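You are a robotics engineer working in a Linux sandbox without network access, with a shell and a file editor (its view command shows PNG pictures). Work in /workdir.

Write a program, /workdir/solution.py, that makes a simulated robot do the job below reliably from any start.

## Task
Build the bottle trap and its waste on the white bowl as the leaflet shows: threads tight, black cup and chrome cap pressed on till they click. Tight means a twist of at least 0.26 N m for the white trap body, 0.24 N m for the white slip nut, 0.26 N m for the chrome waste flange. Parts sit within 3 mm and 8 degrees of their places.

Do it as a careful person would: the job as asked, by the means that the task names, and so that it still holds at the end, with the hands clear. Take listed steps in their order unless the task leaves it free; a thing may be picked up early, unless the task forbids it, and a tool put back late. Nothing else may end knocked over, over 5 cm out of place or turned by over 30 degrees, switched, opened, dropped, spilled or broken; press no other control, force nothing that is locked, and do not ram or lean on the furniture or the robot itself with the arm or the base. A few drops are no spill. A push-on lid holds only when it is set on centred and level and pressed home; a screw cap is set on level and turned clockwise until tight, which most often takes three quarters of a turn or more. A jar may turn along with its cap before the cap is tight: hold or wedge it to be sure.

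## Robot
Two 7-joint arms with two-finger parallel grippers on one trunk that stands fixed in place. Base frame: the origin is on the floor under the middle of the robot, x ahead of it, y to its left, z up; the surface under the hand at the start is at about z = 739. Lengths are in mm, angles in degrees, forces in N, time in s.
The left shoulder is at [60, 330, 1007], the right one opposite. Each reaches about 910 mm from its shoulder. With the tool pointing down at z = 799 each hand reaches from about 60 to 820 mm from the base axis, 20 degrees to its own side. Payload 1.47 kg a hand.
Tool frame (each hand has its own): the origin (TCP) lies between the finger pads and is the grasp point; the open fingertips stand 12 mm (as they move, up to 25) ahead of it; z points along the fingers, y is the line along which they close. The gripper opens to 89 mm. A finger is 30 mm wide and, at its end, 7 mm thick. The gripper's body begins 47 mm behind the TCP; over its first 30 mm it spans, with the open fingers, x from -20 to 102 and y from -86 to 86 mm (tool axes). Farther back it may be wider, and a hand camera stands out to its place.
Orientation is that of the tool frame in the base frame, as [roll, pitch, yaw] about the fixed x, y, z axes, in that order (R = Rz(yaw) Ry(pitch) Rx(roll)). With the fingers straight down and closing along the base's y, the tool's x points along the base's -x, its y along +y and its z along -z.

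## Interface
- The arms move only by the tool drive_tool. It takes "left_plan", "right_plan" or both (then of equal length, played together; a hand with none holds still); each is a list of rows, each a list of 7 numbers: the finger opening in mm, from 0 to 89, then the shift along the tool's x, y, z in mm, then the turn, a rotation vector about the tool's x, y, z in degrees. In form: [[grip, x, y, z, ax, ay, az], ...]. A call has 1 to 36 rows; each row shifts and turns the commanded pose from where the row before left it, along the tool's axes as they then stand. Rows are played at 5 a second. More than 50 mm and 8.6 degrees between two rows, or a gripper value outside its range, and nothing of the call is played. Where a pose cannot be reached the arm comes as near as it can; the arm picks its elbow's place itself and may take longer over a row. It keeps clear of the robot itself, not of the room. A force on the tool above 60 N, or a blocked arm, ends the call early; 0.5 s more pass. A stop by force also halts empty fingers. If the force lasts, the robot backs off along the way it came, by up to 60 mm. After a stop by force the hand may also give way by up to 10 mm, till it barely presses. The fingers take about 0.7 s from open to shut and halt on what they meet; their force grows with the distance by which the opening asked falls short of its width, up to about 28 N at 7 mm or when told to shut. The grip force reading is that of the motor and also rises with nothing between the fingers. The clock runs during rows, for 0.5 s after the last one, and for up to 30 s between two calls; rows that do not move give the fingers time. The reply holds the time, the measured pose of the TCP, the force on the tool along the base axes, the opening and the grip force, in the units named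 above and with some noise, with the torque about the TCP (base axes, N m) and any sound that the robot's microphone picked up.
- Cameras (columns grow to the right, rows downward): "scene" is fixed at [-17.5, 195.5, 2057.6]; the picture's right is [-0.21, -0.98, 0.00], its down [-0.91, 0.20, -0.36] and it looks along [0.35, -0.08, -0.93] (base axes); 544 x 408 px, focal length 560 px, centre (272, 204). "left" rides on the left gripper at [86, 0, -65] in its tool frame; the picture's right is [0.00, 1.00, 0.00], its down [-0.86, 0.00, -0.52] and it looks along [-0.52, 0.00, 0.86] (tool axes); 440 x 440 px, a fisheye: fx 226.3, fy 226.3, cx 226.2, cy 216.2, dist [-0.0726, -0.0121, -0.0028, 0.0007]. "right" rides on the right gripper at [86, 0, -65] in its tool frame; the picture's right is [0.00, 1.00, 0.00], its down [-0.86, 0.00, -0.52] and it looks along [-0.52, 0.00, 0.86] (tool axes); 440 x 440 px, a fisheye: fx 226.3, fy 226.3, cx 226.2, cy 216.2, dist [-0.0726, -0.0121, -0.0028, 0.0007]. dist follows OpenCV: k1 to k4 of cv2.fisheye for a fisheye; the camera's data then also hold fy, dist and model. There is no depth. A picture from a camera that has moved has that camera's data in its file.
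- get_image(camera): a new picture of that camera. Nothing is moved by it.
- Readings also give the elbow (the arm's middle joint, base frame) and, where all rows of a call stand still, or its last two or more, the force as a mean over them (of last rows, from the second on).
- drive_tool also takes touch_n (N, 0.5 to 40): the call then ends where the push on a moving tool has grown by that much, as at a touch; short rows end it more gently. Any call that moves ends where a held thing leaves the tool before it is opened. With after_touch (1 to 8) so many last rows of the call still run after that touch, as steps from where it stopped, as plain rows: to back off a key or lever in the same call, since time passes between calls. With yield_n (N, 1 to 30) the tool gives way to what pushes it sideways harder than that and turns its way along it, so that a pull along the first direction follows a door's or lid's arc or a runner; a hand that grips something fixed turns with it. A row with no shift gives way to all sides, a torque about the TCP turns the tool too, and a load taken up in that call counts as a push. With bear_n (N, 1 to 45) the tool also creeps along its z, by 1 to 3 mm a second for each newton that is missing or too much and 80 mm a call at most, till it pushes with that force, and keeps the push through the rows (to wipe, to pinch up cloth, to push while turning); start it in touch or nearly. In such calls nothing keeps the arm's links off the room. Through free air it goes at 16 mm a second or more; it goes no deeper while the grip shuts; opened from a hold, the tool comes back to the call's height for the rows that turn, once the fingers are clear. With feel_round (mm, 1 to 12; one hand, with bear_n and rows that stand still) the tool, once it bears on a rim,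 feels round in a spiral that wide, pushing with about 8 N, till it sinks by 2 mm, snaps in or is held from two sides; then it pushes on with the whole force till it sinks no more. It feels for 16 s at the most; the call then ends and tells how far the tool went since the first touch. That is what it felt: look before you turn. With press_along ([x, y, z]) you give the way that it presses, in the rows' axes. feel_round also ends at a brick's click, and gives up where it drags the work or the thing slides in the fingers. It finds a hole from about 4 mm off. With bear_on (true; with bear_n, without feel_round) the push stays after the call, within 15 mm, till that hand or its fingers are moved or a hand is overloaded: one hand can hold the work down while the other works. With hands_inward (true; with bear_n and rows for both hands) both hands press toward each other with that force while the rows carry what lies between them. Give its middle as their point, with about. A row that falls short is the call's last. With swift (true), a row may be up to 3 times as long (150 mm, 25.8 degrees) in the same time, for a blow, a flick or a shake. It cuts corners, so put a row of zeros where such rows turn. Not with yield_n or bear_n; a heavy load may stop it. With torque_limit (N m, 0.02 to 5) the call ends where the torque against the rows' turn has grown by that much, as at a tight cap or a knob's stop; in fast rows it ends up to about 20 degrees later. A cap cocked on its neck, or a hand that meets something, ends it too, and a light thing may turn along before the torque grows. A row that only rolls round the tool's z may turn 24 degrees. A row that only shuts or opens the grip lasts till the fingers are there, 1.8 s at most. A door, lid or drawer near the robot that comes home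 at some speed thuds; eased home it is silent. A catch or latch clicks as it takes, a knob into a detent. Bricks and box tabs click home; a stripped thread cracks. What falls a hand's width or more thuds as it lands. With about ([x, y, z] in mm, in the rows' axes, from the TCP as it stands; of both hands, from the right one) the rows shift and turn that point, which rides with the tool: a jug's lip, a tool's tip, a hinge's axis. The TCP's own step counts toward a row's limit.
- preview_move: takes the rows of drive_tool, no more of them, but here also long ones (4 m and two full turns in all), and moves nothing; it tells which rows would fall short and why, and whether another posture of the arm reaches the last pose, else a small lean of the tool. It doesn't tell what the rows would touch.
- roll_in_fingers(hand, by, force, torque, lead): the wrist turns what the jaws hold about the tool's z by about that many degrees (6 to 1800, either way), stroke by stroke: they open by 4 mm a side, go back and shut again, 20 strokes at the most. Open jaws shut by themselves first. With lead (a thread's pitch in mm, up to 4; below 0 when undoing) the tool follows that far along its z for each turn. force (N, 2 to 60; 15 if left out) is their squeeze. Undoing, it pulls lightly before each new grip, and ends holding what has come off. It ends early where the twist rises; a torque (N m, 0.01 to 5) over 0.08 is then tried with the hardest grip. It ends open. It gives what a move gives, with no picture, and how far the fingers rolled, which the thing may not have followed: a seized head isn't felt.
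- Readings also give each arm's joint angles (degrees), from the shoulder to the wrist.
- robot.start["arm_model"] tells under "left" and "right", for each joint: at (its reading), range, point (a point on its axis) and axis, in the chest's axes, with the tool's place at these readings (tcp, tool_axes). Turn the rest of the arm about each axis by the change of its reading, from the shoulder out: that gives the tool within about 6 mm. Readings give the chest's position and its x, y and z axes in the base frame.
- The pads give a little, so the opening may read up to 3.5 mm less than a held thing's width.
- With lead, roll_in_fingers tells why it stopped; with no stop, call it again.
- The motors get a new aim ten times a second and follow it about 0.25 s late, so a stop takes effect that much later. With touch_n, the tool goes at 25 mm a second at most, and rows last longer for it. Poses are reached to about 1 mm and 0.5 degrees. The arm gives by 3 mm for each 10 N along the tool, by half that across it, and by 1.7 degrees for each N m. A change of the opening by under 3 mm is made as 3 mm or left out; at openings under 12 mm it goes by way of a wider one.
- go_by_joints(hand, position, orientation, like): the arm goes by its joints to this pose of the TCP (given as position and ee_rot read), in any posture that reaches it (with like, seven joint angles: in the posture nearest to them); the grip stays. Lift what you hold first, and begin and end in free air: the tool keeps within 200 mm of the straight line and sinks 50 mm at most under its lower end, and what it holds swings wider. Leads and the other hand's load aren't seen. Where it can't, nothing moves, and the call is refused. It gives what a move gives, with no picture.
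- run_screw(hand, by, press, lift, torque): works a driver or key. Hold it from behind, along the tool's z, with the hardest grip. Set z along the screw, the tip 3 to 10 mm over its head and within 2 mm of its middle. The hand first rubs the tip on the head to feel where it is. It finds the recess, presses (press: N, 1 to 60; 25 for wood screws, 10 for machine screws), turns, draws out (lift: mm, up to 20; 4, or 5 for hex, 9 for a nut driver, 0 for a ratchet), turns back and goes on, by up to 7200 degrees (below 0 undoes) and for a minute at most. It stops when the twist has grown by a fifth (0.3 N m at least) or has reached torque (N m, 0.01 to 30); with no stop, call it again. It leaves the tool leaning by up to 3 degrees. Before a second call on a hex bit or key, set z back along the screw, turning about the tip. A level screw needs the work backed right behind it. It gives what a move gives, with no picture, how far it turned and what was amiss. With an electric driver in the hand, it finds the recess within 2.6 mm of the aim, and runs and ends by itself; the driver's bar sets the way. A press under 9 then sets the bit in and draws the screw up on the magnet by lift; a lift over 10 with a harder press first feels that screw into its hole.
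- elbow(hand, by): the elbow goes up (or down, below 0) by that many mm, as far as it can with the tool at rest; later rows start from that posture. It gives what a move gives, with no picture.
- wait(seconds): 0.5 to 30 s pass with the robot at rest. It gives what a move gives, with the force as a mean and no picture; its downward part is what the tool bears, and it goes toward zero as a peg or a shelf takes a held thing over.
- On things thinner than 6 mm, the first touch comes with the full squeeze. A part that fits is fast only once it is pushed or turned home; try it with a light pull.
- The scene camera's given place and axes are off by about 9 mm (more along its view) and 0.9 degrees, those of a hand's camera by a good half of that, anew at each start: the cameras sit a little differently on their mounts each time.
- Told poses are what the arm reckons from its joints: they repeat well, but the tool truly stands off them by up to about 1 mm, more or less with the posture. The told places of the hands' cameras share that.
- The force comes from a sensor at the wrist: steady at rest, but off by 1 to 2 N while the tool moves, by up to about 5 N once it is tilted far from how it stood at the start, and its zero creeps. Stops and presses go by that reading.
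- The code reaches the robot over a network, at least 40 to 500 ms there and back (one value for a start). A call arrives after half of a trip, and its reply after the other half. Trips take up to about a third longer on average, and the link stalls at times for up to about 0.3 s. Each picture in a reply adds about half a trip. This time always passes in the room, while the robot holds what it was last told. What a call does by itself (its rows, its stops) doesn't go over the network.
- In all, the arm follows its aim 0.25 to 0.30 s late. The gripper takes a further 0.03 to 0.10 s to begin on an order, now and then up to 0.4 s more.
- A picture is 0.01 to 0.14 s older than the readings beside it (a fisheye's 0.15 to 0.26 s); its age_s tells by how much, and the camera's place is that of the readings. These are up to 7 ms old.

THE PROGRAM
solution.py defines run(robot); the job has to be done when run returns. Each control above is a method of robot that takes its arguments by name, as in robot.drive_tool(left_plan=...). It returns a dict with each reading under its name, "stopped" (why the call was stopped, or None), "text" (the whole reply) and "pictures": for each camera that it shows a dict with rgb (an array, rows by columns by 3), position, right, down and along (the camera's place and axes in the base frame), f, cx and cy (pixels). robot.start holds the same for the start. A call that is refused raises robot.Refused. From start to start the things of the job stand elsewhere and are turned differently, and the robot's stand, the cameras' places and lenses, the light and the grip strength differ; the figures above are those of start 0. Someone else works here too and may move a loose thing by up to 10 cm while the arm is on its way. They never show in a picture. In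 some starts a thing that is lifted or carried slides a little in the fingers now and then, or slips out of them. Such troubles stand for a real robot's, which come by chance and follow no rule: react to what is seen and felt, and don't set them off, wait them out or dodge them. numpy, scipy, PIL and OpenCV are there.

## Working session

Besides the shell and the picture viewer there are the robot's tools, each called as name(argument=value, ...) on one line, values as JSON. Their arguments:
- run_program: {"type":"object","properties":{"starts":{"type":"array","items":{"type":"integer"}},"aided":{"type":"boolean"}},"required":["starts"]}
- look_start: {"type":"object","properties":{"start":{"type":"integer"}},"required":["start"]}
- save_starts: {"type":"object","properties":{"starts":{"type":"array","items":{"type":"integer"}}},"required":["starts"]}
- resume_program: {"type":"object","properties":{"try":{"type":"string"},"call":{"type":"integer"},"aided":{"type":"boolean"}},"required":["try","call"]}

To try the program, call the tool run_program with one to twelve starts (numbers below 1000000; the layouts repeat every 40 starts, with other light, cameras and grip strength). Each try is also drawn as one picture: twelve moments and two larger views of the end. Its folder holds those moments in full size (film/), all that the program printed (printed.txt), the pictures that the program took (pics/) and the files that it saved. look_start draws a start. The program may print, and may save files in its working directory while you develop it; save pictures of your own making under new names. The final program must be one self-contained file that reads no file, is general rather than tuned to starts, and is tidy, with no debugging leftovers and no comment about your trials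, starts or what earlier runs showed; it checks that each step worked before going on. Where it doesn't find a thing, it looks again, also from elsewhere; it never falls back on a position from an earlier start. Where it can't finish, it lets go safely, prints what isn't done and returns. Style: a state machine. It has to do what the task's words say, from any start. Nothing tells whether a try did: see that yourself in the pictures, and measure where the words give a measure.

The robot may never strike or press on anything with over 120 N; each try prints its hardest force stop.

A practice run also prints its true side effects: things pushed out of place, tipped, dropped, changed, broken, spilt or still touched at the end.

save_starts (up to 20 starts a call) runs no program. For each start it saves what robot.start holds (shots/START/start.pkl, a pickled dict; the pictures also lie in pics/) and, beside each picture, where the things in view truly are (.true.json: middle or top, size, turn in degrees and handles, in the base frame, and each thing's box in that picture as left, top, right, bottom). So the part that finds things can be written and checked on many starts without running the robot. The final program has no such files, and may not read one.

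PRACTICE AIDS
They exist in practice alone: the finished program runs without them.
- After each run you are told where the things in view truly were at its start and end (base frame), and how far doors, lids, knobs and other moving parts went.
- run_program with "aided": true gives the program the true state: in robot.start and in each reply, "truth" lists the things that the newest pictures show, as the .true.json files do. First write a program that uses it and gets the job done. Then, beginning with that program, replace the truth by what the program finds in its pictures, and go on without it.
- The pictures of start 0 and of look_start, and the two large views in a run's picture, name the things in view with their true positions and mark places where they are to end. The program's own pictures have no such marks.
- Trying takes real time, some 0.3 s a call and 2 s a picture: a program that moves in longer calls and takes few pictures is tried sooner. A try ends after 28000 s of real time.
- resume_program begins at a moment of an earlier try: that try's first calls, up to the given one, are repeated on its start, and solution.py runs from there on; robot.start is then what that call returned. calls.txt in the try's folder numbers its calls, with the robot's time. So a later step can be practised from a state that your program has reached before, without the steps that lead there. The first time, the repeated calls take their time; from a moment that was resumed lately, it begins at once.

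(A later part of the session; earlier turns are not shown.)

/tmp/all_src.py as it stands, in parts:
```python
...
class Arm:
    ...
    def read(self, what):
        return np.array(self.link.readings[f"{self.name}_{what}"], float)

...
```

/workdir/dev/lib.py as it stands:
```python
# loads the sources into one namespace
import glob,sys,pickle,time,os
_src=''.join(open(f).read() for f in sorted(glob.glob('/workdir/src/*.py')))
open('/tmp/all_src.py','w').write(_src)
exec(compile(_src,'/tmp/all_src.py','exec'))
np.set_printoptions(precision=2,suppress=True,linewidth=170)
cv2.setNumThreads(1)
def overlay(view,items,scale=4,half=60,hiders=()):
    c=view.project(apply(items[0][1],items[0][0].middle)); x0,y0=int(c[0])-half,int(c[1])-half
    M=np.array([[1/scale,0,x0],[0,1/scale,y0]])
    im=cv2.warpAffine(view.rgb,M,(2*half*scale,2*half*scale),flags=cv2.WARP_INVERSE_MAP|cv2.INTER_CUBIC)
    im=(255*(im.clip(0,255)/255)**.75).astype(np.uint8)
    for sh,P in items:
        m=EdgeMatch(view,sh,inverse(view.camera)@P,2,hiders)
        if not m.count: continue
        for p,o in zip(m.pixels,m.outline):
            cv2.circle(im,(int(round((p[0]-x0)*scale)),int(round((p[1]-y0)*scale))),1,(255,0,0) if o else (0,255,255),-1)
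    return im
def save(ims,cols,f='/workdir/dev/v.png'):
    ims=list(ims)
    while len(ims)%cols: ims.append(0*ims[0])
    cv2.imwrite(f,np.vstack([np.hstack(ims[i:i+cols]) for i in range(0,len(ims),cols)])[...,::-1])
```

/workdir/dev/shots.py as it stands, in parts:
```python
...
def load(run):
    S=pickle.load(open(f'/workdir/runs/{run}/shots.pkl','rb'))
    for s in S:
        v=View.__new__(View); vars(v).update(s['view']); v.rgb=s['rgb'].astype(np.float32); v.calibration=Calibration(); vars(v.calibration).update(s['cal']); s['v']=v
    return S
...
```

```bash
cd /workdir && cat > dev/seg.sh <<'E'
# seg.sh RUN from to
awk -v a="$2" -v b="$3" '/^==/{n=$4} /^    \./{n=$2} n>=a && n<=b' /workdir/runs/$1/log.txt | sed -e 's/stopped in row/row/; s/([a-z]* hand)//; s/ j3=-\?[0-9]*//; s/  */ /g' | cut -c1-${4:-150}
E
echo '## 21'; sh dev/seg.sh 031_start21 343 362; echo '## 28'; sh dev/seg.sh 031_start28 336 366;  echo '## 26'; sh dev/seg.sh 031_start26 341 356
```

```text
## 21
 . 344 558s r set_on<run 2 [451. 69.7 983.6] F [ 0.4 -0.3 1.3] Tz -0.02 g 19.4 
 . 345 560s r lower<set_on 5 [451.1 68.9 972.7] F [ 0.9 -0.7 2.1] Tz -0.01 g 20.1 row 5 : TOUCH
 . 346 562s r bear<set_on 3 [449.9 69.1 969.4] F [ 0.8 -0.7 8.1] Tz -0.02 g 20.5 
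 . 347 563s r bear<set_on 2 [450.9 68.7 969.3] F [ 0.4 -0.4 2.3] Tz -0.02 g 20.5 
 . 348 564s r set_grip<let_go 1 [451.2 69.2 969.7] F [ 0.7 -0.5 1.2] Tz -0.02 g 0.0 
 . 349 565s r back_out<let_go 3 [ 450.4 69.4 1008.7] F [ 0.8 -0.4 1. ] Tz 0.00 g 0.0 
== press washer 349 565s real 1417
 . 350 567s r set_grip<go 1 [ 451.1 68.8 1008.6] F [ 0.6 -0.5 1.1] Tz -0.03 g 36.1 
 . 351 570s r go<approach J [ 447.1 73.1 1066.1] F [-0.2 -0.3 0.5] Tz 0.01 g 36.1 dq1
 . 352 571s r go<approach 4 [ 447. 73.3 1005.7] F [ 0.1 -0.2 0.7] Tz 0.02 g 36.1 
 . 354 573s r press_home<press 1 [ 446.5 72.4 1001.1] F [ 0.2 -0.4 0.4] Tz 0.02 g 36.1 
 . 355 580s r press_home<press 32 [447.2 72.9 914.9] F [ 0.1 -0.7 1.6] Tz 0.01 g 36.1 row 32 : the force on the tool passed its limit at 60 N (the rea
PRESS: the right arm didn't get there: row 32 : the force on the tool passed its limit at 60 N (the readings are from after the stop); the commanded p
== recover washer 355 580s real 1435
 . 356 582s r back_out<recover 7 [ 446.7 72.7 1005.8] F [-0.2 -0.2 0.2] Tz 0.01 g 36.1 
== inspect washer 356 582s real 1439
 . 357 583s r go<look_at J [ 447.1 72.7 1004.8] F [ 0.1 -0.1 0.8] Tz 0.01 g 36.1 dq0
 . 360 587s r go<look_at J [ 447.1 72.8 1004.9] F [ 0.1 -0.2 0.5] Tz 0.01 g 36.1 dq3
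 fit find_on_stack washer 0.34 moved [-0.4 0.5 -1. ] true [446.0, 73.0, 886.0] z124 yaw92 t0 err [ 0.4 0.3 -0.4] t0.3 yaw-0
 fit find_on_stack washer 0.38 moved [-0.4 0.6 -5.3] true [446.0, 73.0, 886.0] z124 yaw92 t0 err [0.5 0.3 1.3] t0.5 yaw-0
 fit find_on_stack washer 0.35 moved [ -0.2 0.7 -10.1] true [446.0, 73.0, 886.0] z124 yaw92 t0 err [0.7 0.4 2.5] t0.7 yaw-0
 fit find_on_stack washer 0.17 moved [-0.2 0.7 0.3] true [446.0, 73.0, 886.0] z124 yaw92 t0 err [ 0.6 0.4 18.9] t0.2 yaw0
 fit find_on_stack washer 0.16 moved [ 0.5 0.9 -3.8] true [446.0, 73.0, 886.0] z124 yaw92 t0 err [ 1.3 0.7 20.9] t0.2 yaw-0
 fit find_on_stack washer 0.14 moved [ 1. 1.2 -7.7] true [446.0, 73.0, 886.0] z124 yaw92 t0 err [ 1.8 0.9 23. ] t0.2 yaw-0
 fit find_on_stack washer 0.08 moved [ 0.2 0.2 -2.3] true [446.0, 73.0, 886.0] z124 yaw92 t0 err [ 1. -0. 34.4] t0.2 yaw0
 fit find_on_stack washer 0.06 moved [-0.4 0.6 1.7] true [446.0, 73.0, 886.0] z124 yaw92 t0 err [ 0.4 0.4 44.3] t0.4 yaw0
 fit find_on_stack washer 0.05 moved [-0.2 0.1 -1. ] true [446.0, 73.0, 886.0] z124 yaw92 t0 err [ 0.6 -0.2 47.7] t0.2 yaw0
 fit find_on_stack washer 0.13 moved [-2.3 -1.8 2. ] true [446.0, 73.0, 886.0] z124 yaw92 t0 err [-1.5 -2.1 56.7] t0.8 yaw-0
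 fit find_on_stack washer 0.26 moved [-0.7 0.2 2.6] true [446.0, 73.0, 886.0] z124 yaw92 t0 err [ 0.2 -0.1 63.2] t0.4 yaw-0
 fit find_on_stack washer 0.30 moved [-0.4 0.3 -2.2] true [446.0, 73.0, 886.0] z124 yaw92 t0 err [ 0.5 0. 64.4] t1.2 yaw-0
 fit find_on_stack washer 0.31 moved [-0.2 -0. -5.6] true [446.0, 73.0, 886.0] z124 yaw92 t0 err [ 0.6 -0.3 67. ] t0.9 yaw0
== choose washer 362 588s real 1447
== survey washer 362 588s real 1447
## 28
== set_on washer 337 589s real 1486
 . 338 591s l go<approach 3 [540.9 262.4 902.5] F [-1.5 1.8 -0.5] Tz -0.24 g 19.6 
 . 339 593s l go<approach J [ 670. -28.8 1003.2] F [0.4 1.2 0.3] Tz -0.10 g 19.6 dq2
 . 340 594s l go<approach 2 [670. -28.9 982.9] F [0.4 1.2 0.7] Tz -0.11 g 19.6 
 fit see_load washer 0.93 moved [ 0. -0. -0.] true [673.0, -34.0, 958.0] z209 yaw-129 t0 err [-0.3 0.4 0.7] t0.4 yaw-75
 fit see_load washer 0.92 moved [-0. -0. -0.1] true [673.0, -34.0, 958.0] z209 yaw-129 t0 err [-0.3 0.4 0.6] t0.7 yaw-75
 fit see_load washer 0.93 moved [ 0. -0. -0.1] true [673.0, -34.0, 958.0] z209 yaw-129 t0 err [-0.3 0.3 0.7] t0.8 yaw-75
 support 0.40 [ 0.1 -0.2 0. ] true [704.0, 127.0, 797.0] z25 yaw-173 t80 err [ -30.8 -161.9 93.6] t0.0 yaw0
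 . 343 597s l set_on<run 2 [670.2 -30.1 971.6] F [0.5 0.7 0.4] Tz -0.08 g 19.6 
 . 344 598s l lower<set_on 5 [669.9 -30.1 959.2] F [0.6 1.3 0.9] Tz -0.14 g 19.6 
 . 345 600s l bear<set_on 3 [668.7 -29.9 947.4] F [0.5 1.2 0.6] Tz -0.11 g 19.6 
 . 346 600s l bear<set_on 1 [670.2 -29.9 947. ] F [0.6 1.2 0.8] Tz -0.12 g 19.6 
 . 347 602s l set_grip<let_go 1 [670.1 -30. 947. ] F [0.4 1.1 0.8] Tz -0.10 g 0.0 heard: thud
 . 348 603s l back_out<let_go 4 [670. -29.8 996.2] F [0.4 1.2 0.3] Tz -0.09 g 0.0 
== press washer 348 603s real 1510
 . 349 607s l go<park J [ 359.2 440.2 1086.9] F [-0.2 -0.7 0.8] Tz -0.01 g 0.0 dq2
 . 350 608s r set_grip<go 1 [ 360. -439.8 1087.3] F [ 0.1 -0.4 0.7] Tz 0.00 g 36.0 
 . 351 610s r go<approach J [680.3 -29.5 995.5] F [0.1 0.4 0.8] Tz 0.01 g 36.0 dq1
 . 353 612s r press_home<press 1 [680.8 -30.6 991.2] F [0.5 0. 0.8] Tz 0.01 g 36.0 
 . 354 619s r press_home<press 32 [680.7 -30.8 897.7] F [-0.1 0.5 0.6] Tz -0.01 g 36.0 
PRESS: the fingers didn't meet the blue cone washer
== recover washer 354 619s real 1530
 . 355 622s r back_out<recover 8 [680.4 -31.1 996.6] F [0.5 0.1 0.9] Tz 0.00 g 36.0 
== inspect washer 355 622s real 1533
 . 356 623s r go<look_at J [660.4 -40.8 991.8] F [-0.1 0.7 0.8] Tz -0.03 g 36.0 dq1
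 . 359 627s r go<look_at J [661.3 -41.6 992.2] F [0.7 0.9 0.7] Tz -0.02 g 36.0 dq1
 fit find_on_stack washer 0.41 moved [ 0.1 0.8 -0.7] true [675.0, -35.0, 749.0] z-0 yaw-130 t0 err [ -1.7 1. 125.2] t0.1 yaw0
 fit find_on_stack washer 0.36 moved [ 0.3 0.9 -2. ] true [675.0, -35.0, 749.0] z-0 yaw-130 t0 err [ -1.5 1.1 129.9] t0.2 yaw0
 fit find_on_stack washer 0.32 moved [ 1.2 0.4 -0.2] true [675.0, -35.0, 749.0] z-0 yaw-130 t0 err [ -0.5 0.5 137.8] t0.2 yaw-0
 fit find_on_stack washer 0.28 moved [-0.5 0.6 -0.8] true [675.0, -35.0, 749.0] z-0 yaw-130 t0 err [ -2.2 0.8 143.1] t0.1 yaw0
 fit find_on_stack washer 0.26 moved [-1.6 1.1 -1.3] true [675.0, -35.0, 749.0] z-0 yaw-130 t0 err [ -3.4 1.3 148.7] t0.2 yaw0
 fit find_on_stack washer 0.25 moved [-0.5 -0.5 -0.1] true [675.0, -35.0, 749.0] z-0 yaw-130 t0 err [ -2.3 -0.4 155.9] t0.0 yaw-0
 fit find_on_stack washer 0.21 moved [-0.2 -0.3 -0.2] true [675.0, -35.0, 749.0] z-0 yaw-130 t0 err [ -2. -0.1 161.8] t0.0 yaw-0
 fit find_on_stack washer 0.20 moved [-0.4 -0.8 0.3] true [675.0, -35.0, 749.0] z-0 yaw-130 t0 err [ -2.2 -0.7 168.2] t0.0 yaw-0
 fit find_on_stack washer 0.19 moved [-0.5 -0.5 0.2] true [675.0, -35.0, 749.0] z-0 yaw-130 t0 err [ -2.3 -0.4 174.2] t0.1 yaw-0
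 fit find_on_stack washer 0.21 moved [-0.8 -0.5 -0.7] true [675.0, -35.0, 749.0] z-0 yaw-130 t0 err [ -2.5 -0.3 179.3] t0.2 yaw0
 fit find_on_stack washer 0.21 moved [-0.2 -0.7 -0.3] true [675.0, -35.0, 749.0] z-0 yaw-130 t0 err [ -2. -0.6 185.7] t0.1 yaw0
 fit find_on_stack washer 0.21 moved [0.6 0.1 0.4] true [675.0, -35.0, 749.0] z-0 yaw-130 t0 err [ -1.1 0.3 192.3] t0.4 yaw-0
 fit find_on_stack washer 0.20 moved [-0.3 -1. 1.9] true [675.0, -35.0, 749.0] z-0 yaw-130 t0 err [ -2.1 -0.9 199.8] t0.2 yaw0
== press washer 361 628s real 1542
 . 362 632s r go<approach J [681. -30.9 996.3] F [0. 0.8 0.9] Tz -0.02 g 36.0 dq2
 . 364 634s r press_home<press 1 [681.1 -30.7 991.4] F [-0.1 0.4 1. ] Tz -0.01 g 36.0 
 . 365 641s r press_home<press 32 [680.4 -30.3 897.8] F [0.3 0.3 1. ] Tz 0.00 g 36.0 
PRESS: the fingers didn't meet the blue cone washer
== recover washer 365 641s real 1557
 . 366 643s r back_out<recover 8 [680.2 -30.8 995.9] F [0.3 0. 0.7] Tz 0.00 g 36.0 
== inspect washer 366 643s real 1559
## 26
 . 341 602s l back_out<let_go 3 [601.6 -46.4 992.3] F [ 2.2 -1.6 2.2] Tz 0.14 g 0.0 
== press washer 341 602s real 1431
 . 342 605s l go<park J [ 566.8 323.7 1064. ] F [ 1.6 -0.8 1. ] Tz 0.09 g 0.0 dq0
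 . 343 607s l go<park J [ 360.4 439.4 1087. ] F [0.8 0.5 0.3] Tz -0.01 g 0.0 dq1
 . 344 608s r set_grip<go 1 [ 360.2 -439.6 1086.4] F [-0.5 0.5 0.2] Tz 0.04 g 35.5 
 . 345 611s r go<approach J [607.5 -45. 987.8] F [-0.3 0.5 0.1] Tz 0.02 g 35.5 dq1
 . 347 613s r press_home<press 1 [608.1 -46.5 983.5] F [-0.4 0.7 0.2] Tz 0.04 g 35.5 
 . 348 620s r press_home<press 32 [608.3 -46.2 897.6] F [-0.8 0.4 0.6] Tz 0.04 g 35.5 row 32 : TOUCH
 . 349 621s r bear<press_home 3 [607.9 -46.2 897.3] F [-0.6 0.1 10.4] Tz 0.03 g 36.0 
 . 350 622s r bear<press_home 2 [608.2 -46.2 896.9] F [-0.2 -0.5 18.7] Tz 0.03 g 36.8 
 . 351 624s r bear<press_home 5 [608. -46.2 897.4] F [-0.2 0.5 2.1] Tz 0.03 g 35.5 
 . 352 625s r back_out<press_home 7 [607.2 -45.7 926.4] F [-0.8 0.6 -0.5] Tz 0.04 g 35.5 row 3 : the held thing left the tool
 . 353 627s r back_out<press_home 5 [607.7 -45.7 988.3] F [-0.8 0.8 0. ] Tz 0.03 g 35.5 
 pressed washer -0.5 clicks 0
== check washer 353 627s real 1492
 . 354 628s r go<look_at 1 [607.8 -45.8 987.3] F [-0.6 0.9 0.3] Tz 0.03 g 35.5 
```

```bash
cd /workdir && echo '## 28'; sh dev/seg.sh 031_start28 296 336 170 | grep -v 'fit see_load'; grep -n thud runs/031_start*/log.txt | cut -c1-200
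```

```text
## 28
 . 296 531s l set_on<run 2 [668. -31.9 979.5] F [-0.3 0.6 0.3] Tz -0.03 g 32.0 
 . 297 533s l lower<set_on 4 [668.3 -32.1 971.1] F [-1. 0.7 3.2] Tz -0.02 g 32.0 
 . 298 534s l bear<set_on 3 [667.8 -31.3 964.2] F [0.7 0.4 5.8] Tz -0.04 g 32.0 
 . 299 535s l bear<set_on 2 [668.3 -31.7 963.8] F [-0.3 0.6 1.2] Tz -0.03 g 32.0 
 . 300 536s l set_grip<let_go 1 [668.3 -31.7 963.7] F [-0.1 0.7 0.7] Tz -0.04 g 48.1 
 . 301 537s l back_out<let_go 4 [ 668.2 -31.7 1006.5] F [-0.4 0.7 0.3] Tz -0.04 g 48.1 
== press pipe 301 537s real 1372
 . 302 541s l go<park J [ 359.7 439.6 1087. ] F [-0.5 -0.4 0.6] Tz -0.01 g 48.1 dq1
 . 303 542s r set_grip<go 1 [ 360.3 -440. 1087.3] F [-0.4 -0.3 1.2] Tz -0.01 g 20.9 
 . 304 544s r go<approach J [ 679.6 -29.2 1018.8] F [0.1 0.1 1.5] Tz 0.00 g 20.9 dq1
 . 306 546s r press_home<press 1 [ 679.5 -30.6 1015.2] F [0.2 0.4 1.3] Tz -0.01 g 20.9 
 . 307 550s r press_home<press 20 [680.2 -30.3 982.5] F [0.2 0.3 0.5] Tz -0.01 g 20.9 row 14 : TOUCH
 . 308 552s r bear<press_home 5 [677.1 -31. 971.7] F [0.2 0.1 6.6] Tz -0.01 g 20.9 
 . 309 553s r bear<press_home 3 [677.6 -30.8 965. ] F [ 0.4 0.4 10.3] Tz 0.00 g 20.9 
 . 310 554s r bear<press_home 2 [678.9 -30.3 964.8] F [ 0.4 0.4 17.4] Tz -0.02 g 21.6 
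 . 311 555s r bear<press_home 2 [679.1 -30.5 964.5] F [ 1.4 0.8 23.1] Tz -0.01 g 21.2 
 . 312 557s r bear<press_home 6 [679.2 -30.7 964.9] F [ 0. -0.2 0.2] Tz 0.00 g 20.9 
 . 313 558s r back_out<press_home 4 [ 679.1 -30.5 1020.5] F [0.4 0.6 1. ] Tz -0.01 g 20.9 
 pressed pipe -0.2 clicks 0
== check pipe 313 558s real 1440
 . 314 560s r go<look_at J [ 648.1 -45.7 1039.9] F [0.4 0.7 1.2] Tz -0.02 g 20.9 dq1
 . 317 564s r go<look_at J [ 648.7 -46.6 1039.8] F [0.2 0.7 0.9] Tz -0.03 g 20.9 dq2
 fit find_on_stack pipe 0.40 moved [-1.1 1. -1.2] true [704.0, 127.0, 797.0] z25 yaw-173 t80 err [ -31.8 -161. 92.4] t1.3 yaw0
== choose pipe 319 565s real 1452
== locate washer 319 565s real 1452
 . 320 568s r go<park J [ 360.2 -440.5 1087.7] F [ 0.7 -0.8 1.3] Tz -0.01 g 20.9 dq1
 . 321 570s l go<look_at J [547.3 265.8 895.2] F [-0.5 -0.3 0.3] Tz -0.02 g 48.1 dq1
 . 322 572s l go<look_at 4 [547.6 265.1 836.3] F [ 0.2 -0.3 0.4] Tz -0.02 g 48.1 
 . 325 575s l go<look_at J [547.5 265.5 835.9] F [-0.7 -0.4 0.4] Tz 0.00 g 48.1 dq3
 refine washer 0.92 true [547.0, 265.0, 749.0] z-0 yaw-56 t0 err [ 0.3 -0.5 0.6] t0.0 yaw-0
 fit is_at washer 0.93 moved [-0.4 -0.2 0. ] true [547.0, 265.0, 749.0] z-0 yaw-56 t0 err [-0.1 -0.6 0.6] t0.0 yaw-0
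== grasp washer 327 576s real 1465
 . 328 578s l set_grip<go 1 [547.5 265.5 835.9] F [-0.6 -0.3 0.4] Tz -0.01 g 40.0 
 . 329 581s l go<approach J [540.2 262.7 821.7] F [-1.6 2.4 0. ] Tz -0.30 g 40.0 dq21
 fit is_at washer 0.92 moved [-0.4 0.1 0. ] true [547.0, 265.0, 749.0] z-0 yaw-56 t0 err [-0.1 -0.3 0.6] t0.0 yaw-0
 refine washer 0.91 true [547.0, 265.0, 749.0] z-0 yaw-56 t0 err [ 0.2 -0.4 0.6] t0.0 yaw-0
 . 332 583s l set_grip<grasp 1 [540.5 262.6 821.9] F [-1.4 2.1 0.1] Tz -0.27 g 0.0 
 . 333 586s l reach_in<grasp 10 [540.9 262.9 774. ] F [-1.9 2.2 -0.3] Tz -0.28 g 0.0 
 . 334 587s l set_grip<grasp 1 [540.8 262.7 774.3] F [-1.6 1.9 0.9] Tz -0.25 g 19.6 
 . 335 588s l back_out<grasp 4 [540.4 262.8 821.6] F [-1.5 2.1 0. ] Tz -0.27 g 19.6 
 load left lean 45 State.SET_ON
runs/031_start28/log.txt:345:    . 347 602s l set_grip<let_go 1 [670.1 -30.  947. ] F [0.4 1.1 0.8] Tz -0.10 g 0.0  j3=6 heard: thud
```

```bash
cd /workdir/dev && cat shots.py; python3 - <<'E'
import pickle
S=pickle.load(open('../runs/031_start28/shots.pkl','rb'))
for i,s in enumerate(S):
    if 280<s['n']<330: print(i,s['n'],s['state'],s['part'],s['T']['grey inlet pipe']['centre'],s['T']['grey inlet pipe']['tilt'],s['T']['white trap bowl']['centre'],s['T']['white trap bowl']['tilt'])
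E
```

```text
from lib import *
def load(run):
    S=pickle.load(open(f'/workdir/runs/{run}/shots.pkl','rb'))
    for s in S:
        v=View.__new__(View); vars(v).update(s['view']); v.rgb=s['rgb'].astype(np.float32); v.calibration=Calibration(); vars(v.calibration).update(s['cal']); s['v']=v
    return S
KIT={p.name.split()[-1]:p for p in make_kit()}
if __name__=='__main__':
    S=load(sys.argv[1])
    if len(sys.argv)==2:
        for i,s in enumerate(S): print(i,s['n'],s['state'],s['part'] and s['part'].split()[-1],s['arm'][0],end='; ')
    else:
        ims=[S[int(i)]['rgb'] for i in sys.argv[2:]]; save(ims,min(3,len(ims)))
45 281 locate grey inlet pipe [683.0, 58.0, 792.0] 0 [672.0, -35.0, 773.0] 0
46 285 grasp grey inlet pipe [683.0, 58.0, 792.0] 0 [672.0, -35.0, 773.0] 0
47 290 grasp grey inlet pipe [683.0, 58.0, 840.0] 0 [672.0, -35.0, 773.0] 0
48 295 set_on grey inlet pipe [672.0, -34.0, 937.0] 0 [672.0, -35.0, 773.0] 0
49 316 check grey inlet pipe [704.0, 127.0, 797.0] 80 [723.0, 12.0, 776.0] 80
50 319 check grey inlet pipe [704.0, 127.0, 797.0] 80 [723.0, 12.0, 776.0] 80
51 324 locate blue cone washer [704.0, 127.0, 797.0] 80 [723.0, 12.0, 776.0] 80
52 327 locate blue cone washer [704.0, 127.0, 797.0] 80 [723.0, 12.0, 776.0] 80
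```

```bash
cd /workdir/dev && python3 shots.py 031_start28 48 49 50; for s in 35 30 26 14; do echo "## $s"; a=$(grep -m1 '== press pipe' ../runs/031_start$s/log.txt | awk '{print $4}'); sh seg.sh 031_start$s $((a+1)) $((a+16)) | grep -E 'press_home|PRESS|pressed'; done
```

```text
## 35
 . 327 576s l press_home<press 1 [ 689.4 27.3 1015.5] F [ 0.5 -0.4 0.3] Tz 0.00 g 20.4 
 . 328 579s l press_home<press 20 [690.1 27.2 992.6] F [ 0.3 -0.2 0.8] Tz 0.01 g 20.4 row 11 : TOUCH
 . 329 580s l bear<press_home 5 [689.3 27.8 989.7] F [ 1.2 -0.8 15.4] Tz 0.00 g 20.7 
 . 330 582s l bear<press_home 3 [689.5 27.8 987.8] F [ 0.8 -0.4 22.6] Tz 0.00 g 21.6 
 . 331 583s l bear<press_home 3 [688.7 27.4 982.5] F [ 1.4 -1.1 26.2] Tz 0.01 g 21.6 
 . 332 584s l bear<press_home 3 [687.4 28.3 971.5] F [-0.7 0.5 27.5] Tz 0.00 g 21.6 
 . 333 586s l bear<press_home 3 [689.9 30.5 962.7] F [ 2.3 2. 29.3] Tz -0.05 g 18.9 
 . 334 588s l bear<press_home 3 [691.5 28.9 962.5] F [ 0.3 -1. 2.9] Tz 0.02 g 16.5 row 3 : the arm was blocked
PRESS: the left arm didn't get there: row 3 : the arm was blocked; the commanded pose is now the measured one
## 30
 . 294 614s r press_home<press 1 [ 563.8 -40.2 1012.5] F [ 1.1 0. -0.1] Tz 0.02 g 20.8 
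 . 295 617s r press_home<press 20 [564.3 -39.8 989. ] F [0.9 0. 0.4] Tz 0.01 g 20.8 row 10 : TOUCH
 . 296 619s r bear<press_home 4 [563.1 -41.2 982.6] F [2.1 0.4 9.7] Tz 0.00 g 20.8 
 . 297 620s r bear<press_home 2 [563.4 -40.5 978. ] F [ 2.3 0.1 10.8] Tz 0.02 g 20.8 
 . 298 621s r bear<press_home 2 [563.6 -40.5 974.5] F [ 1.5 0.5 14.1] Tz 0.03 g 21.1 
 . 299 624s r bear<press_home 3 [563. -40.4 970.6] F [ 2. 0. 18.3] Tz 0.02 g 18.3 
 . 300 625s r bear<press_home 3 [563.6 -40.4 970. ] F [ 1.1 -0.2 30.5] Tz -0.01 g 18.9 
 . 301 626s r bear<press_home 2 [563.6 -41.8 963. ] F [ 2.8 -0.4 29.2] Tz 0.01 g 18.9 
 . 302 629s r bear<press_home 4 [563.3 -40.3 954.3] F [ 2.4 0.9 34.1] Tz 0.01 g 35.6 
 . 303 633s r bear<press_home 8 [564. -39.6 962.7] F [ 0.9 -0.6 3.2] Tz 0.01 g 11.2 row 8 : the held thing left the tool
 . 304 634s r bear<press_home 3 [565.5 -39.2 963. ] F [-1.3 -1. 14.8] Tz 0.02 g 21.1 
 . 305 636s r back_out<press_home 5 [ 564.1 -40. 1015.7] F [ 0.9 -0.4 -0.1] Tz 0.00 g 20.8 
 pressed pipe -8.2 clicks 0
PRESS: the grey inlet pipe stands -8.2 mm off its place
## 26
 . 298 537s r press_home<press 1 [ 608.3 -45. 1006.1] F [-0.6 0.8 -0.1] Tz 0.03 g 20.8 
 . 299 540s r press_home<press 20 [609. -45.2 979.7] F [-0.6 0.6 0.4] Tz 0.02 g 20.8 row 12 : TOUCH
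 . 300 542s r bear<press_home 4 [607.3 -47.1 972.9] F [0.3 0.6 8.3] Tz 0.02 g 20.8 
 . 301 543s r bear<press_home 2 [607.4 -47. 965.6] F [0. 1. 8.9] Tz 0.03 g 20.8 
 . 302 544s r bear<press_home 2 [607.4 -47.1 958.5] F [-0.4 0.9 8.7] Tz 0.02 g 20.8 
 . 303 546s r bear<press_home 2 [608. -46.2 956.7] F [-0.3 1.4 14.9] Tz 0.02 g 20.8 
 . 304 547s r bear<press_home 2 [608.1 -45.9 956.5] F [-1. 1.4 24.2] Tz 0.03 g 21.6 
 . 305 549s r bear<press_home 6 [608.3 -46.2 956.8] F [-0.7 1.3 2.6] Tz 0.03 g 20.8 
 . 306 550s r back_out<press_home 4 [ 608.3 -46.3 1011.7] F [0.4 0.7 0.3] Tz 0.00 g 20.8 
 pressed pipe -0.1 clicks 0
## 14
 . 304 558s r press_home<press 1 [ 611.7 -11.7 1021.7] F [-0.2 -0.3 0.4] Tz -0.02 g 20.8 
 . 305 561s r press_home<press 20 [611.6 -12. 996.7] F [-0.3 -0.4 1. ] Tz -0.01 g 20.8 row 11 : TOUCH
 . 306 562s r bear<press_home 4 [611.2 -12.5 994.5] F [ 0.1 -0.3 15.7] Tz -0.01 g 21.2 
 . 307 564s r bear<press_home 3 [611. -12.5 990.5] F [ 0.3 -0.3 20.4] Tz 0.00 g 21.2 
 . 308 565s r bear<press_home 3 [610.9 -12.8 980.8] F [ 1. -0.7 20.4] Tz -0.01 g 21.6 
 . 309 566s r bear<press_home 3 [610.6 -13.3 971.7] F [ 0.8 -0.8 20.8] Tz 0.00 g 21.6 
 . 310 568s r bear<press_home 3 [610.9 -11.5 970.4] F [-1.1 -0.6 30.7] Tz 0.00 g 24.8 
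 . 311 570s r bear<press_home 2 [610.8 -11.6 971.2] F [-1.1 -0.5 38.8] Tz -0.01 g 20.0 
 . 312 572s r bear<press_home 9 [611.1 -11.6 971.6] F [-0.1 -0.2 1.2] Tz -0.01 g 18.4 
 . 313 573s r back_out<press_home 4 [611.9 -12.5 995.8] F [-0.3 -0.1 0.2] Tz -0.02 g 21.6 row 2 : the held thing left the tool
 . 314 575s r back_out<press_home 3 [ 611.1 -11.7 1026.7] F [-0.3 -0.3 0.4] Tz -0.01 g 21.6 
 pressed pipe 0.3 clicks 0
```

View /workdir/dev/v.png

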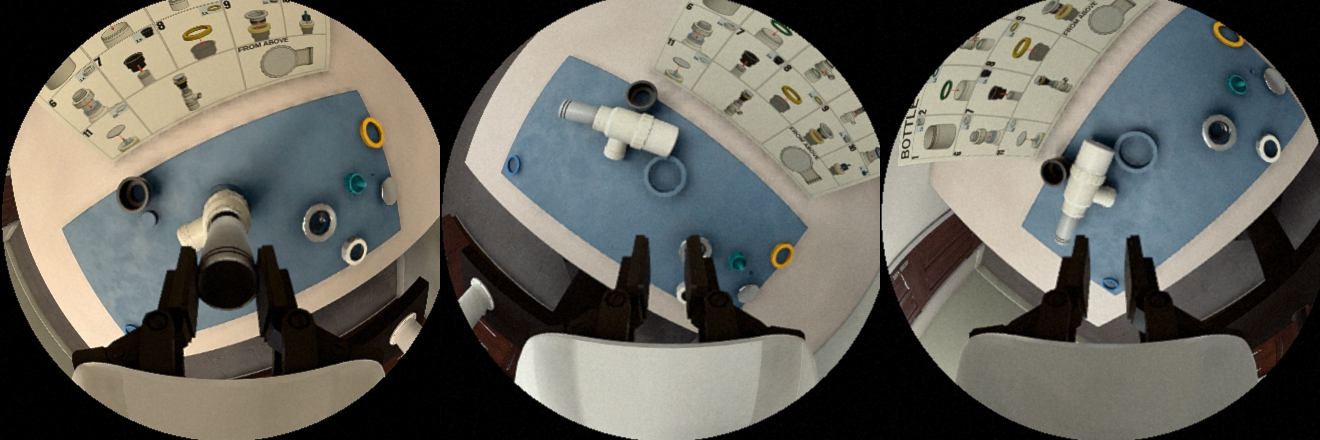

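```bash
cd /workdir/dev && cat > pr.py <<'E'
import re,glob,sys,collections
import numpy as np
out=collections.defaultdict(list)
for f in sorted(glob.glob('/workdir/runs/'+sys.argv[1]+'/log.txt')):
    L=open(f).read().split('\n'); cur=None
    for l in L+['== x x']:
        if l.startswith('=='):
            if cur and cur[1]:
                g=np.array([x[1] for x in cur[1]]); F=np.array([x[0] for x in cur[1]])
                out[cur[0]].append('%s:F%.0f g%+.1f/%+.1f %s%s'%(f.split('/')[-2].replace('_start','.')[1:],F.max(),g.min()-g[0],g.max()-g[0],cur[2],cur[3]))
            w=l.split(); cur=[w[2],[],'',''] if w[1]=='press' else None
        elif cur:
            m=re.search(r'press_home.* F \[([^\]]*)\].* g ([\d.]+)',l)
            if m:
                cur[1].append((float(m[1].split()[2]),float(m[2])))
                if 'left the tool' in l: cur[3]+='L'
                if 'limit' in l: cur[3]+='!'
                if 'blocked' in l: cur[3]+='B'
            if 'pressed' in l: cur[2]=l.split()[2]
for k,v in out.items():
    if len(sys.argv)<3 or k in sys.argv[2:]: print(k,' | '.join(v)); print()
E
python3 pr.py '0[23][1-9]*' pipe; python3 pr.py '031*' seal washer cup gasket cap catcher
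```

```text
pipe 22.0:F22 g+0.0/+0.8 -0.4 | 22.1:F25 g+0.0/+1.2 0.1 | 22.13:F34 g-2.0/+5.0 -0.0L | 22.17:F21 g+0.0/+0.8 0.2 | 22.22:F26 g+0.0/+1.1 0.0 | 22.36:F24 g-2.8/+0.8 0.7L | 22.9:F23 g-0.4/+0.6 0.1 | 24.1:F26 g-2.8/+0.8 0.3 | 24.22:F22 g+0.0/+0.9 0.0 | 24.3:F22 g+0.0/+1.4 -0.0 | 24.36:F34 g+0.0/+2.4 -0.6L | 24.6:F35 g-5.8/+0.5 -0.3L | 28.9:F31 g+0.0/+1.7 -0.0 | 31.10:F24 g+0.0/+1.1 -0.0 | 31.14:F39 g-2.4/+4.0 0.3L | 31.19:F23 g+0.0/+0.4 -0.0 | 31.21:F31 g-3.4/+0.4 -0.1 | 31.25:F32 g-1.3/+0.7 0.7L | 31.26:F24 g+0.0/+0.8 -0.1 | 31.27:F22 g+0.0/+0.8 0.4 | 31.28:F23 g+0.0/+0.7 -0.2 | 31.30:F34 g-9.6/+14.8 -8.2L | 31.30:F24 g-0.3/+0.9 0.1 | 31.35:F29 g-3.9/+1.2 B | 31.35:F24 g+0.0/+1.2 -0.6 | 31.38:F30 g-3.2/+0.8 0.5L

seal 31.10:F18 g-0.4/+1.4 -0.2L | 31.14:F24 g-0.4/+2.4 -1.4L | 31.19:F27 g-0.8/+1.5 -0.1L | 31.20:F26 g+0.0/+2.4 -0.4L | 31.21:F35 g-1.1/+2.3 -0.2L | 31.25:F44 g+0.0/+4.9 -0.7L | 31.26:F16 g-0.8/+1.2 -1.2L | 31.27:F16 g+0.0/+1.3 -0.3 | 31.28:F35 g-0.9/+3.3 -0.7L | 31.30:F35 g+0.0/+3.1 -0.3L | 31.35:F16 g+0.0/+1.2 -0.3L | 31.38:F26 g+0.0/+2.4 -0.3L

washer 31.10:F19 g+0.0/+1.1 -0.7L | 31.14:F20 g+0.0/+1.2 -0.8L | 31.21:F2 g+0.0/+0.0 ! | 31.25:F19 g+0.0/+1.3 -0.6L | 31.26:F19 g+0.0/+1.3 -0.5L | 31.27:F20 g+0.0/+1.3 -0.2L | 31.28:F1 g+0.0/+0.0  | 31.28:F1 g+0.0/+0.0  | 31.30:F19 g+0.0/+1.2 -0.5L | 31.38:F19 g+0.0/+1.2 -0.4L

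cup 31.10:F24 g-0.4/+1.1 0.2L | 31.14:F16 g+0.0/+1.2 0.0 | 31.25:F15 g+0.0/+0.7 0.3 | 31.26:F15 g+0.0/+0.7 0.1 | 31.27:F14 g+0.0/+0.9 0.7 | 31.30:F36 g-3.5/+6.8 -2.1L | 31.30:F16 g+0.0/+1.3 0.5 | 31.38:F16 g+0.0/+1.2 0.3

gasket 31.10:F22 g-0.9/+0.6 0.6L | 31.14:F22 g+0.0/+1.6 0.1L | 31.25:F20 g+0.0/+1.6 0.4L | 31.26:F21 g-0.4/+1.2 0.2L | 31.27:F21 g+0.0/+1.7 0.4L | 31.30:F22 g+0.0/+1.6 0.3L | 31.38:F22 g-0.4/+2.0 0.3L

catcher 31.10:F8 g+0.0/+0.0 -0.8 | 31.14:F7 g+0.0/+0.0 -0.8 | 31.25:F7 g+0.0/+0.0 -0.7 | 31.26:F7 g+0.0/+0.0 -0.7 | 31.27:F7 g+0.0/+0.0 -0.4 | 31.38:F6 g+0.0/+0.0 -0.7

cap 31.10:F23 g+0.0/+0.0 -1.5 | 31.14:F39 g+0.0/+0.0 -1.1 | 31.25:F15 g+0.0/+0.0 -1.3 | 31.26:F43 g+0.0/+0.0 -0.7 | 31.27:F14 g+0.0/+0.0 -1.2 | 31.38:F15 g+0.0/+0.0 -1.1
```

```bash
cd /workdir/dev && python3 - <<'E'
import pickle,cv2,numpy as np
S=pickle.load(open('../runs/031_start28/shots.pkl','rb'))
ims=[]
for i in (49,50,51):
    im=S[i]['rgb'][215:335,150:300].astype(np.float32)
    im=(np.clip(im/110,0,1)**0.6*255).astype(np.uint8)
    ims.append(cv2.resize(im,None,fx=3.2,fy=3.2,interpolation=cv2.INTER_CUBIC))
cv2.imwrite('v.png',np.hstack(ims)[...,::-1])
E
ls ../runs/031_start28/film
```

```text
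00_0s.png
01_39s.png
02_76s.png
03_113s.png
04_163s.png
05_253s.png
06_391s.png
07_541s.png
08_702s.png
09_826s.png
10_976s.png
11_1088s.png
```

View /workdir/dev/v.png

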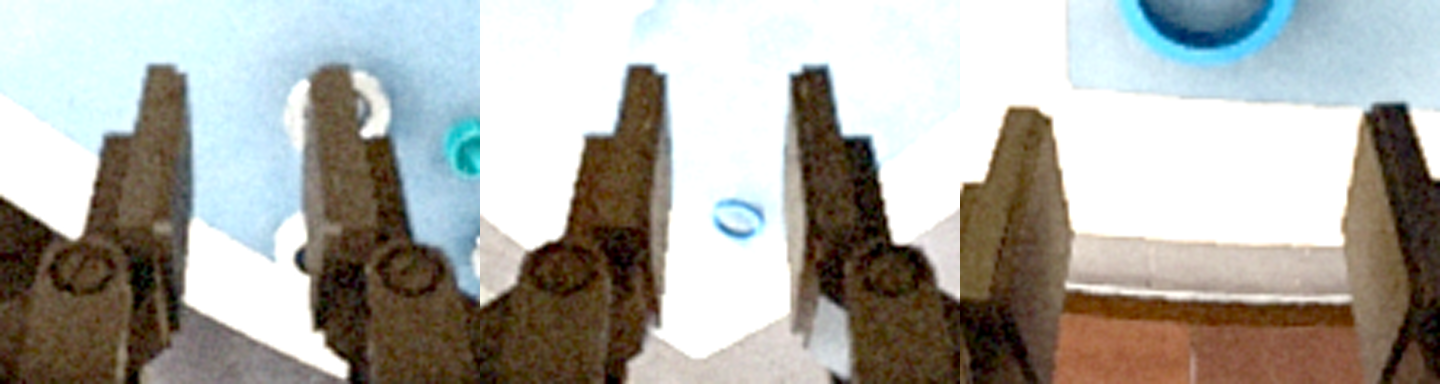

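```bash
cd /workdir && cat src/c_shape.py src/d_fit.py; cat dev/sc.py
```

```text
# ------------------------------------------------------------------ shapes

class Lathe:
    """A solid of revolution; its section is a ring of (radius, height) corners."""

    CELL, PAD = 0.25, 4.0

    def __init__(self, section, frame=np.eye(4)):
        self.section, self.frame = np.array(section, float), frame
        self.low = self.section[:, 1].min() - self.PAD
        cells = (self.section - [0, self.low]) / self.CELL
        self.grid = np.zeros((cells.max(axis=0)[::-1] + self.PAD / self.CELL).astype(int), np.uint8)
        cv2.fillPoly(self.grid, [np.round(cells).astype(np.int32)], 1)

    def contains(self, points):
        local = apply(inverse(self.frame), points)
        column = (np.hypot(local[..., 0], local[..., 1]) / self.CELL + 0.5).astype(int)
        row = ((local[..., 2] - self.low) / self.CELL + 0.5).astype(int)
        rows, columns = self.grid.shape
        return self.grid[np.clip(row, 0, rows - 1), np.minimum(column, columns - 1)] > 0

    def contours(self, eye, spacing):
        """Points, tangents and outward normals of its rims, and of its flanks from an eye."""
        eye = apply(inverse(self.frame), eye)
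        steps = np.roll(self.section, -1, axis=0) - self.section
        normals = unit(steps[:, ::-1] * [1, -1])
        found = []
        for corner, step, normal, before in zip(self.section, steps, normals, np.roll(normals, 1, axis=0)):
            if corner[0] > 1:
                angles = np.linspace(0, 2 * np.pi, int(2 * np.pi * corner[0] / spacing) + 2)[:-1]
                radial = np.column_stack([np.cos(angles), np.sin(angles), 0 * angles])
                mean = unit(normal + before)
                found.append((radial * corner[0] + Z * corner[1], np.cross(Z, radial),
                              radial * mean[0] + Z * mean[1], np.full(len(angles), normal @ before < 0.6)))
            cosine = (normal @ corner - normal[1] * eye[2]) / (normal[0] * np.hypot(*eye[:2]) + 1e-9)
            count = int(norm(step) / spacing + 0.3)
            if abs(cosine) < 1 and count and corner[0] + step[0] / 2 > 1:
                line = corner + step * (np.arange(count)[:, None] + 0.5) / count
                for side in (1, -1):
                    radial = turn(Z * (heading(eye) + side * np.degrees(np.arccos(cosine)))) @ X
                    plane = np.array([radial, Z])
                    found.append((line @ plane, np.tile(unit(step) @ plane, (count, 1)),
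                                  np.tile(normal @ plane, (count, 1)), np.ones(count, bool)))
        points, tangents, outward, sharp = (np.concatenate(column) for column in zip(*found))
        rotation = self.frame[:3, :3].T
        return apply(self.frame, points), tangents @ rotation, outward @ rotation, sharp


class Shape:
    """A rigid thing made of solids of revolution."""

    def __init__(self, *lathes):
        self.lathes, self.is_round = lathes, len(lathes) == 1
        self.skin = np.concatenate([self._skin(lathe) for lathe in lathes])
        self.radius, self.height = lathes[0].section.max(axis=0)
        self.middle = Z * self.height / 2
        self.extent = norm(self.skin - self.middle).max()

    @staticmethod
    def _skin(lathe, spacing=6):
        points = []
        for a, b in zip(lathe.section, np.roll(lathe.section, -1, axis=0)):
            for radius, height in np.linspace(a, b, int(norm(b - a) / spacing) + 2)[:-1]:
                angles = np.linspace(0, 2 * np.pi, int(2 * np.pi * radius / spacing) + 2)[:-1]
                points += [(radius * np.cos(t), radius * np.sin(t), height) for t in angles]
        return apply(lathe.frame, points)

    def contains(self, points):
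        return np.any([lathe.contains(points) for lathe in self.lathes], axis=0)

    def blocks(self, points, directions, nearest=0.8):
        """Which rays run into the shape."""
        steps = np.arange(nearest, 2 * self.extent, 1.5)[:, None]
        return self.contains(points[:, None] + steps * directions[:, None]).any(axis=1)

    def edges(self, eye, spacing):
        """What an eye sees of it: edge points, the way across each, and if it is on the outline."""
        columns = zip(*(lathe.contours(eye, spacing) for lathe in self.lathes))
        points, tangents, outward, sharp = (np.concatenate(column) for column in columns)
        sight = unit(eye - points)
        seen = ~self.blocks(points + 0.45 * outward, sight, 0)
        points, tangents, outward, sharp, sight = (a[seen] for a in (points, tangents, outward, sharp, sight))
        across = unit(np.cross(tangents, sight))
        across *= np.where(np.sum(across * outward, axis=1) < 0, -1, 1)[:, None]
        outline = ~self.blocks(points + 0.45 * across, -sight, -3)
        crowded = self.blocks(points + 1.5 * across, sight) & outline
        keep = (outline | sharp) & ~crowded
        return points[keep], across[keep], outline[keep]

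    def face(self, eye):
        """Some points of its skin that an eye sees."""
        points = self.skin[::len(self.skin) // 150 + 1]
        return points[~self.blocks(points, unit(eye - points), 1.5)]

    def resting(self, tilt):
        """Its pose as it lies at a tilt with its middle over the origin; a side branch sinks till it rests, too."""
        attitude = turn(Y * (0 if self.is_round or tilt % 180 == 0 else 10)) @ turn(X * tilt)
        return pose(-attitude @ self.middle * [1, 1, 0] - Z * (self.skin @ attitude[2]).min(), attitude)


# --------------------------------------------------------- fitting outlines

class EdgeMatch:
    """The edges of one shape in one view, with the picture's steps across each."""

    STEP = 0.5

    def __init__(self, view, shape, in_camera, reach, hiders=(), spacing=2.0):
        self.view = view
        world = view.camera @ in_camera
        eye = inverse(in_camera)[:3, 3]
        spacing *= max(1, norm(eye - shape.middle) / 200)
        points, across, outline = shape.edges(eye, spacing)
        seen = view.sees(apply(world, points)) & view.sees(apply(world, points + 1.2 * across))
        for other, where in hiders:
            there = apply(inverse(where) @ world, points)
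            sight = unit(apply(inverse(where), view.camera[:3, 3]) - there)
            start = np.sum((other.middle - there) * sight, axis=1) - other.extent
            nearest = there + sight * (start + other.extent)[:, None]
            near = seen & (norm(nearest - other.middle) < other.extent) & (start > -2 * other.extent)
            entry = there + sight * np.maximum(start, 0)[:, None]
            seen[near] = ~other.blocks(entry[near], sight[near])
        self.points, self.outline = points[seen], outline[seen]
        self.count = len(self.points)
        if not self.count:
            return
        self.pixels = view.pixels(apply(in_camera, self.points))
        along = np.cross(across[seen], unit(eye - self.points))
        tangent = unit(view.pixels(apply(in_camera, self.points + 0.1 * along)) - self.pixels)
        self.normals = tangent[:, ::-1] * [1, -1]
        self.offsets = np.arange(-reach, reach + self.STEP / 2, self.STEP)
        spots = np.arange(-reach - 2, reach + 2 + self.STEP / 2, self.STEP)
        line = self.pixels[:, None] + spots[:, None] * self.normals[:, None]
        colours = sum(view.sample(line + slide * tangent[:, None], interpolation=cv2.INTER_CUBIC)
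                      for slide in (-1, 0, 1)) / 3
        slope = norm(colours[:, 2:] - colours[:, :-2])
        level = np.sqrt(norm(colours[:, 4:-4]) / 200 + 0.1)
        before, here, after = slope[:, 2:-4], slope[:, 3:-3], slope[:, 4:-2]
        peak = (here >= before) & (here > after)
        self.places = self.offsets + peak * self.STEP * (after - before) / (4 * here - 2 * (before + after) + 1e-6)
        strength = np.maximum(here / level - 2.5, 0) * peak
        self.strength = strength / (strength + 20)

    def moved(self, in_camera):
        """How far each point has moved across its edge in the picture."""
        return np.sum((self.view.pixels(apply(in_camera, self.points)) - self.pixels) * self.normals, axis=1)

    def pull(self, in_camera, blur):
        """For each point, the way to the likeliest step near it, and a weight."""
        way = self.places - self.moved(in_camera)[:, None]
        likelihood = self.strength ** 2 * np.exp(-0.5 * (way / blur) ** 2)
        total = likelihood.sum(axis=1) + 1e-9
        weight = total / (total + 0.08) * np.where(self.outline, 1, 0.4)
        return (likelihood * way).sum(axis=1) / total, weight

    def support(self, in_camera):
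        """For each point, how clearly the picture has an edge right there."""
        way = self.places - self.moved(in_camera)[:, None]
        return (np.minimum(3 * self.strength, 1) * np.exp(-0.5 * way ** 2)).max(axis=1)


def fit_edges(pairs, layout, spread, reach, hiders=(), spacing=2.0):
    """Finds the unknowns for which shapes best cover the edges in their views.

    pairs holds (view, shape); layout(x) gives each shape's pose in its camera.
    The unknowns x are expected within spread of zero, the edges within reach
    pixels. Returns x and the share of the edges that the pictures bear out.
    """
    spread = np.maximum(spread, 1e-3)
    x = np.zeros(len(spread))
    blurs = [max(reach / 2, 1.0)]
    while blurs[-1] > 1:
        blurs.append(max(blurs[-1] / 2, 1.0))
    for blur in blurs + [0.7]:
        matches = [EdgeMatch(view, shape, where, round(2 * blur + 1.5), hiders, spacing)
                   for (view, shape), where in zip(pairs, layout(x))]
        if sum(match.count for match in matches) < 12:
            return x, 0.0

        def each(method, values, *more):
            return [method(match, where, *more) for match, where in zip(matches, layout(values)) if match.count]

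        slopes = np.column_stack([np.concatenate(each(EdgeMatch.moved, x + 0.02 * step)) / 0.02
                                  for step in np.eye(len(x))])
        prior = (max(blur, 3) / spread) ** 2
        for _ in range(5):
            way, weight = (np.concatenate(column) for column in zip(*each(EdgeMatch.pull, x, blur)))
            weighted = slopes.T * weight
            x = x + np.linalg.solve(weighted @ slopes + np.diag(prior), weighted @ way - prior * x)
    support = np.concatenate(each(EdgeMatch.support, x))
    weight = np.concatenate([np.where(match.outline, 1, 0.4) for match in matches if match.count])
    return x, float(support @ weight / weight.sum())


def fit_pose(shape, views, guess, spread, reach, hiders=(), axes=np.eye(3), spacing=2.0):
    """Refines a shape's pose; spread is the doubt along and about the given axes."""
    middle = apply(guess, shape.middle)
    to_cameras = [inverse(view.camera) for view in views]

    def placed(x):
        return shifted(turned(guess, turn(axes @ x[3:]), middle), axes @ x[:3])

    x, score = fit_edges([(view, shape) for view in views], lambda x: to_cameras @ placed(x),
                         spread, reach, hiders, spacing)
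    return placed(x), score


# sc.py GLOB : scores of see_load / find_on_stack by part
import re,glob,sys,collections,numpy as np
D=collections.defaultdict(list)
for f in sorted(glob.glob('/workdir/runs/%s/log.txt'%sys.argv[1])):
    st=None; grp=[]
    for l in list(open(f))+['']:
        m=re.match(r'   fit (see_load|find_on_stack|is_at) (\w+) ([\d.]+) .*?err \[(.*?)\]',l)
        if m and (not grp or len(grp)<3 or m[1]!='see_load'): grp.append((float(m[3]),np.linalg.norm(np.array(m[4].split(),float)),m[1],m[2])); continue
        if grp:
            g=max(grp); D[g[3],g[2][:5]+':'+st[:5]].append(g[:2]); grp=[]
        if l.startswith('=='): st=l.split()[1]
P=collections.defaultdict(str)
for (p,k),v in sorted(D.items()):
    good=[a for a,e in v if e<4]; bad=[(a,round(e)) for a,e in v if e>=4]
    P[p]+=' | %s n%d %s%s'%(k,len(good),'%.2f/%.2f'%(min(good),np.median(good)) if good else '',' BAD'+str(sorted(bad)[-3:]) if bad else '')
for p in P: print(p,P[p])
```

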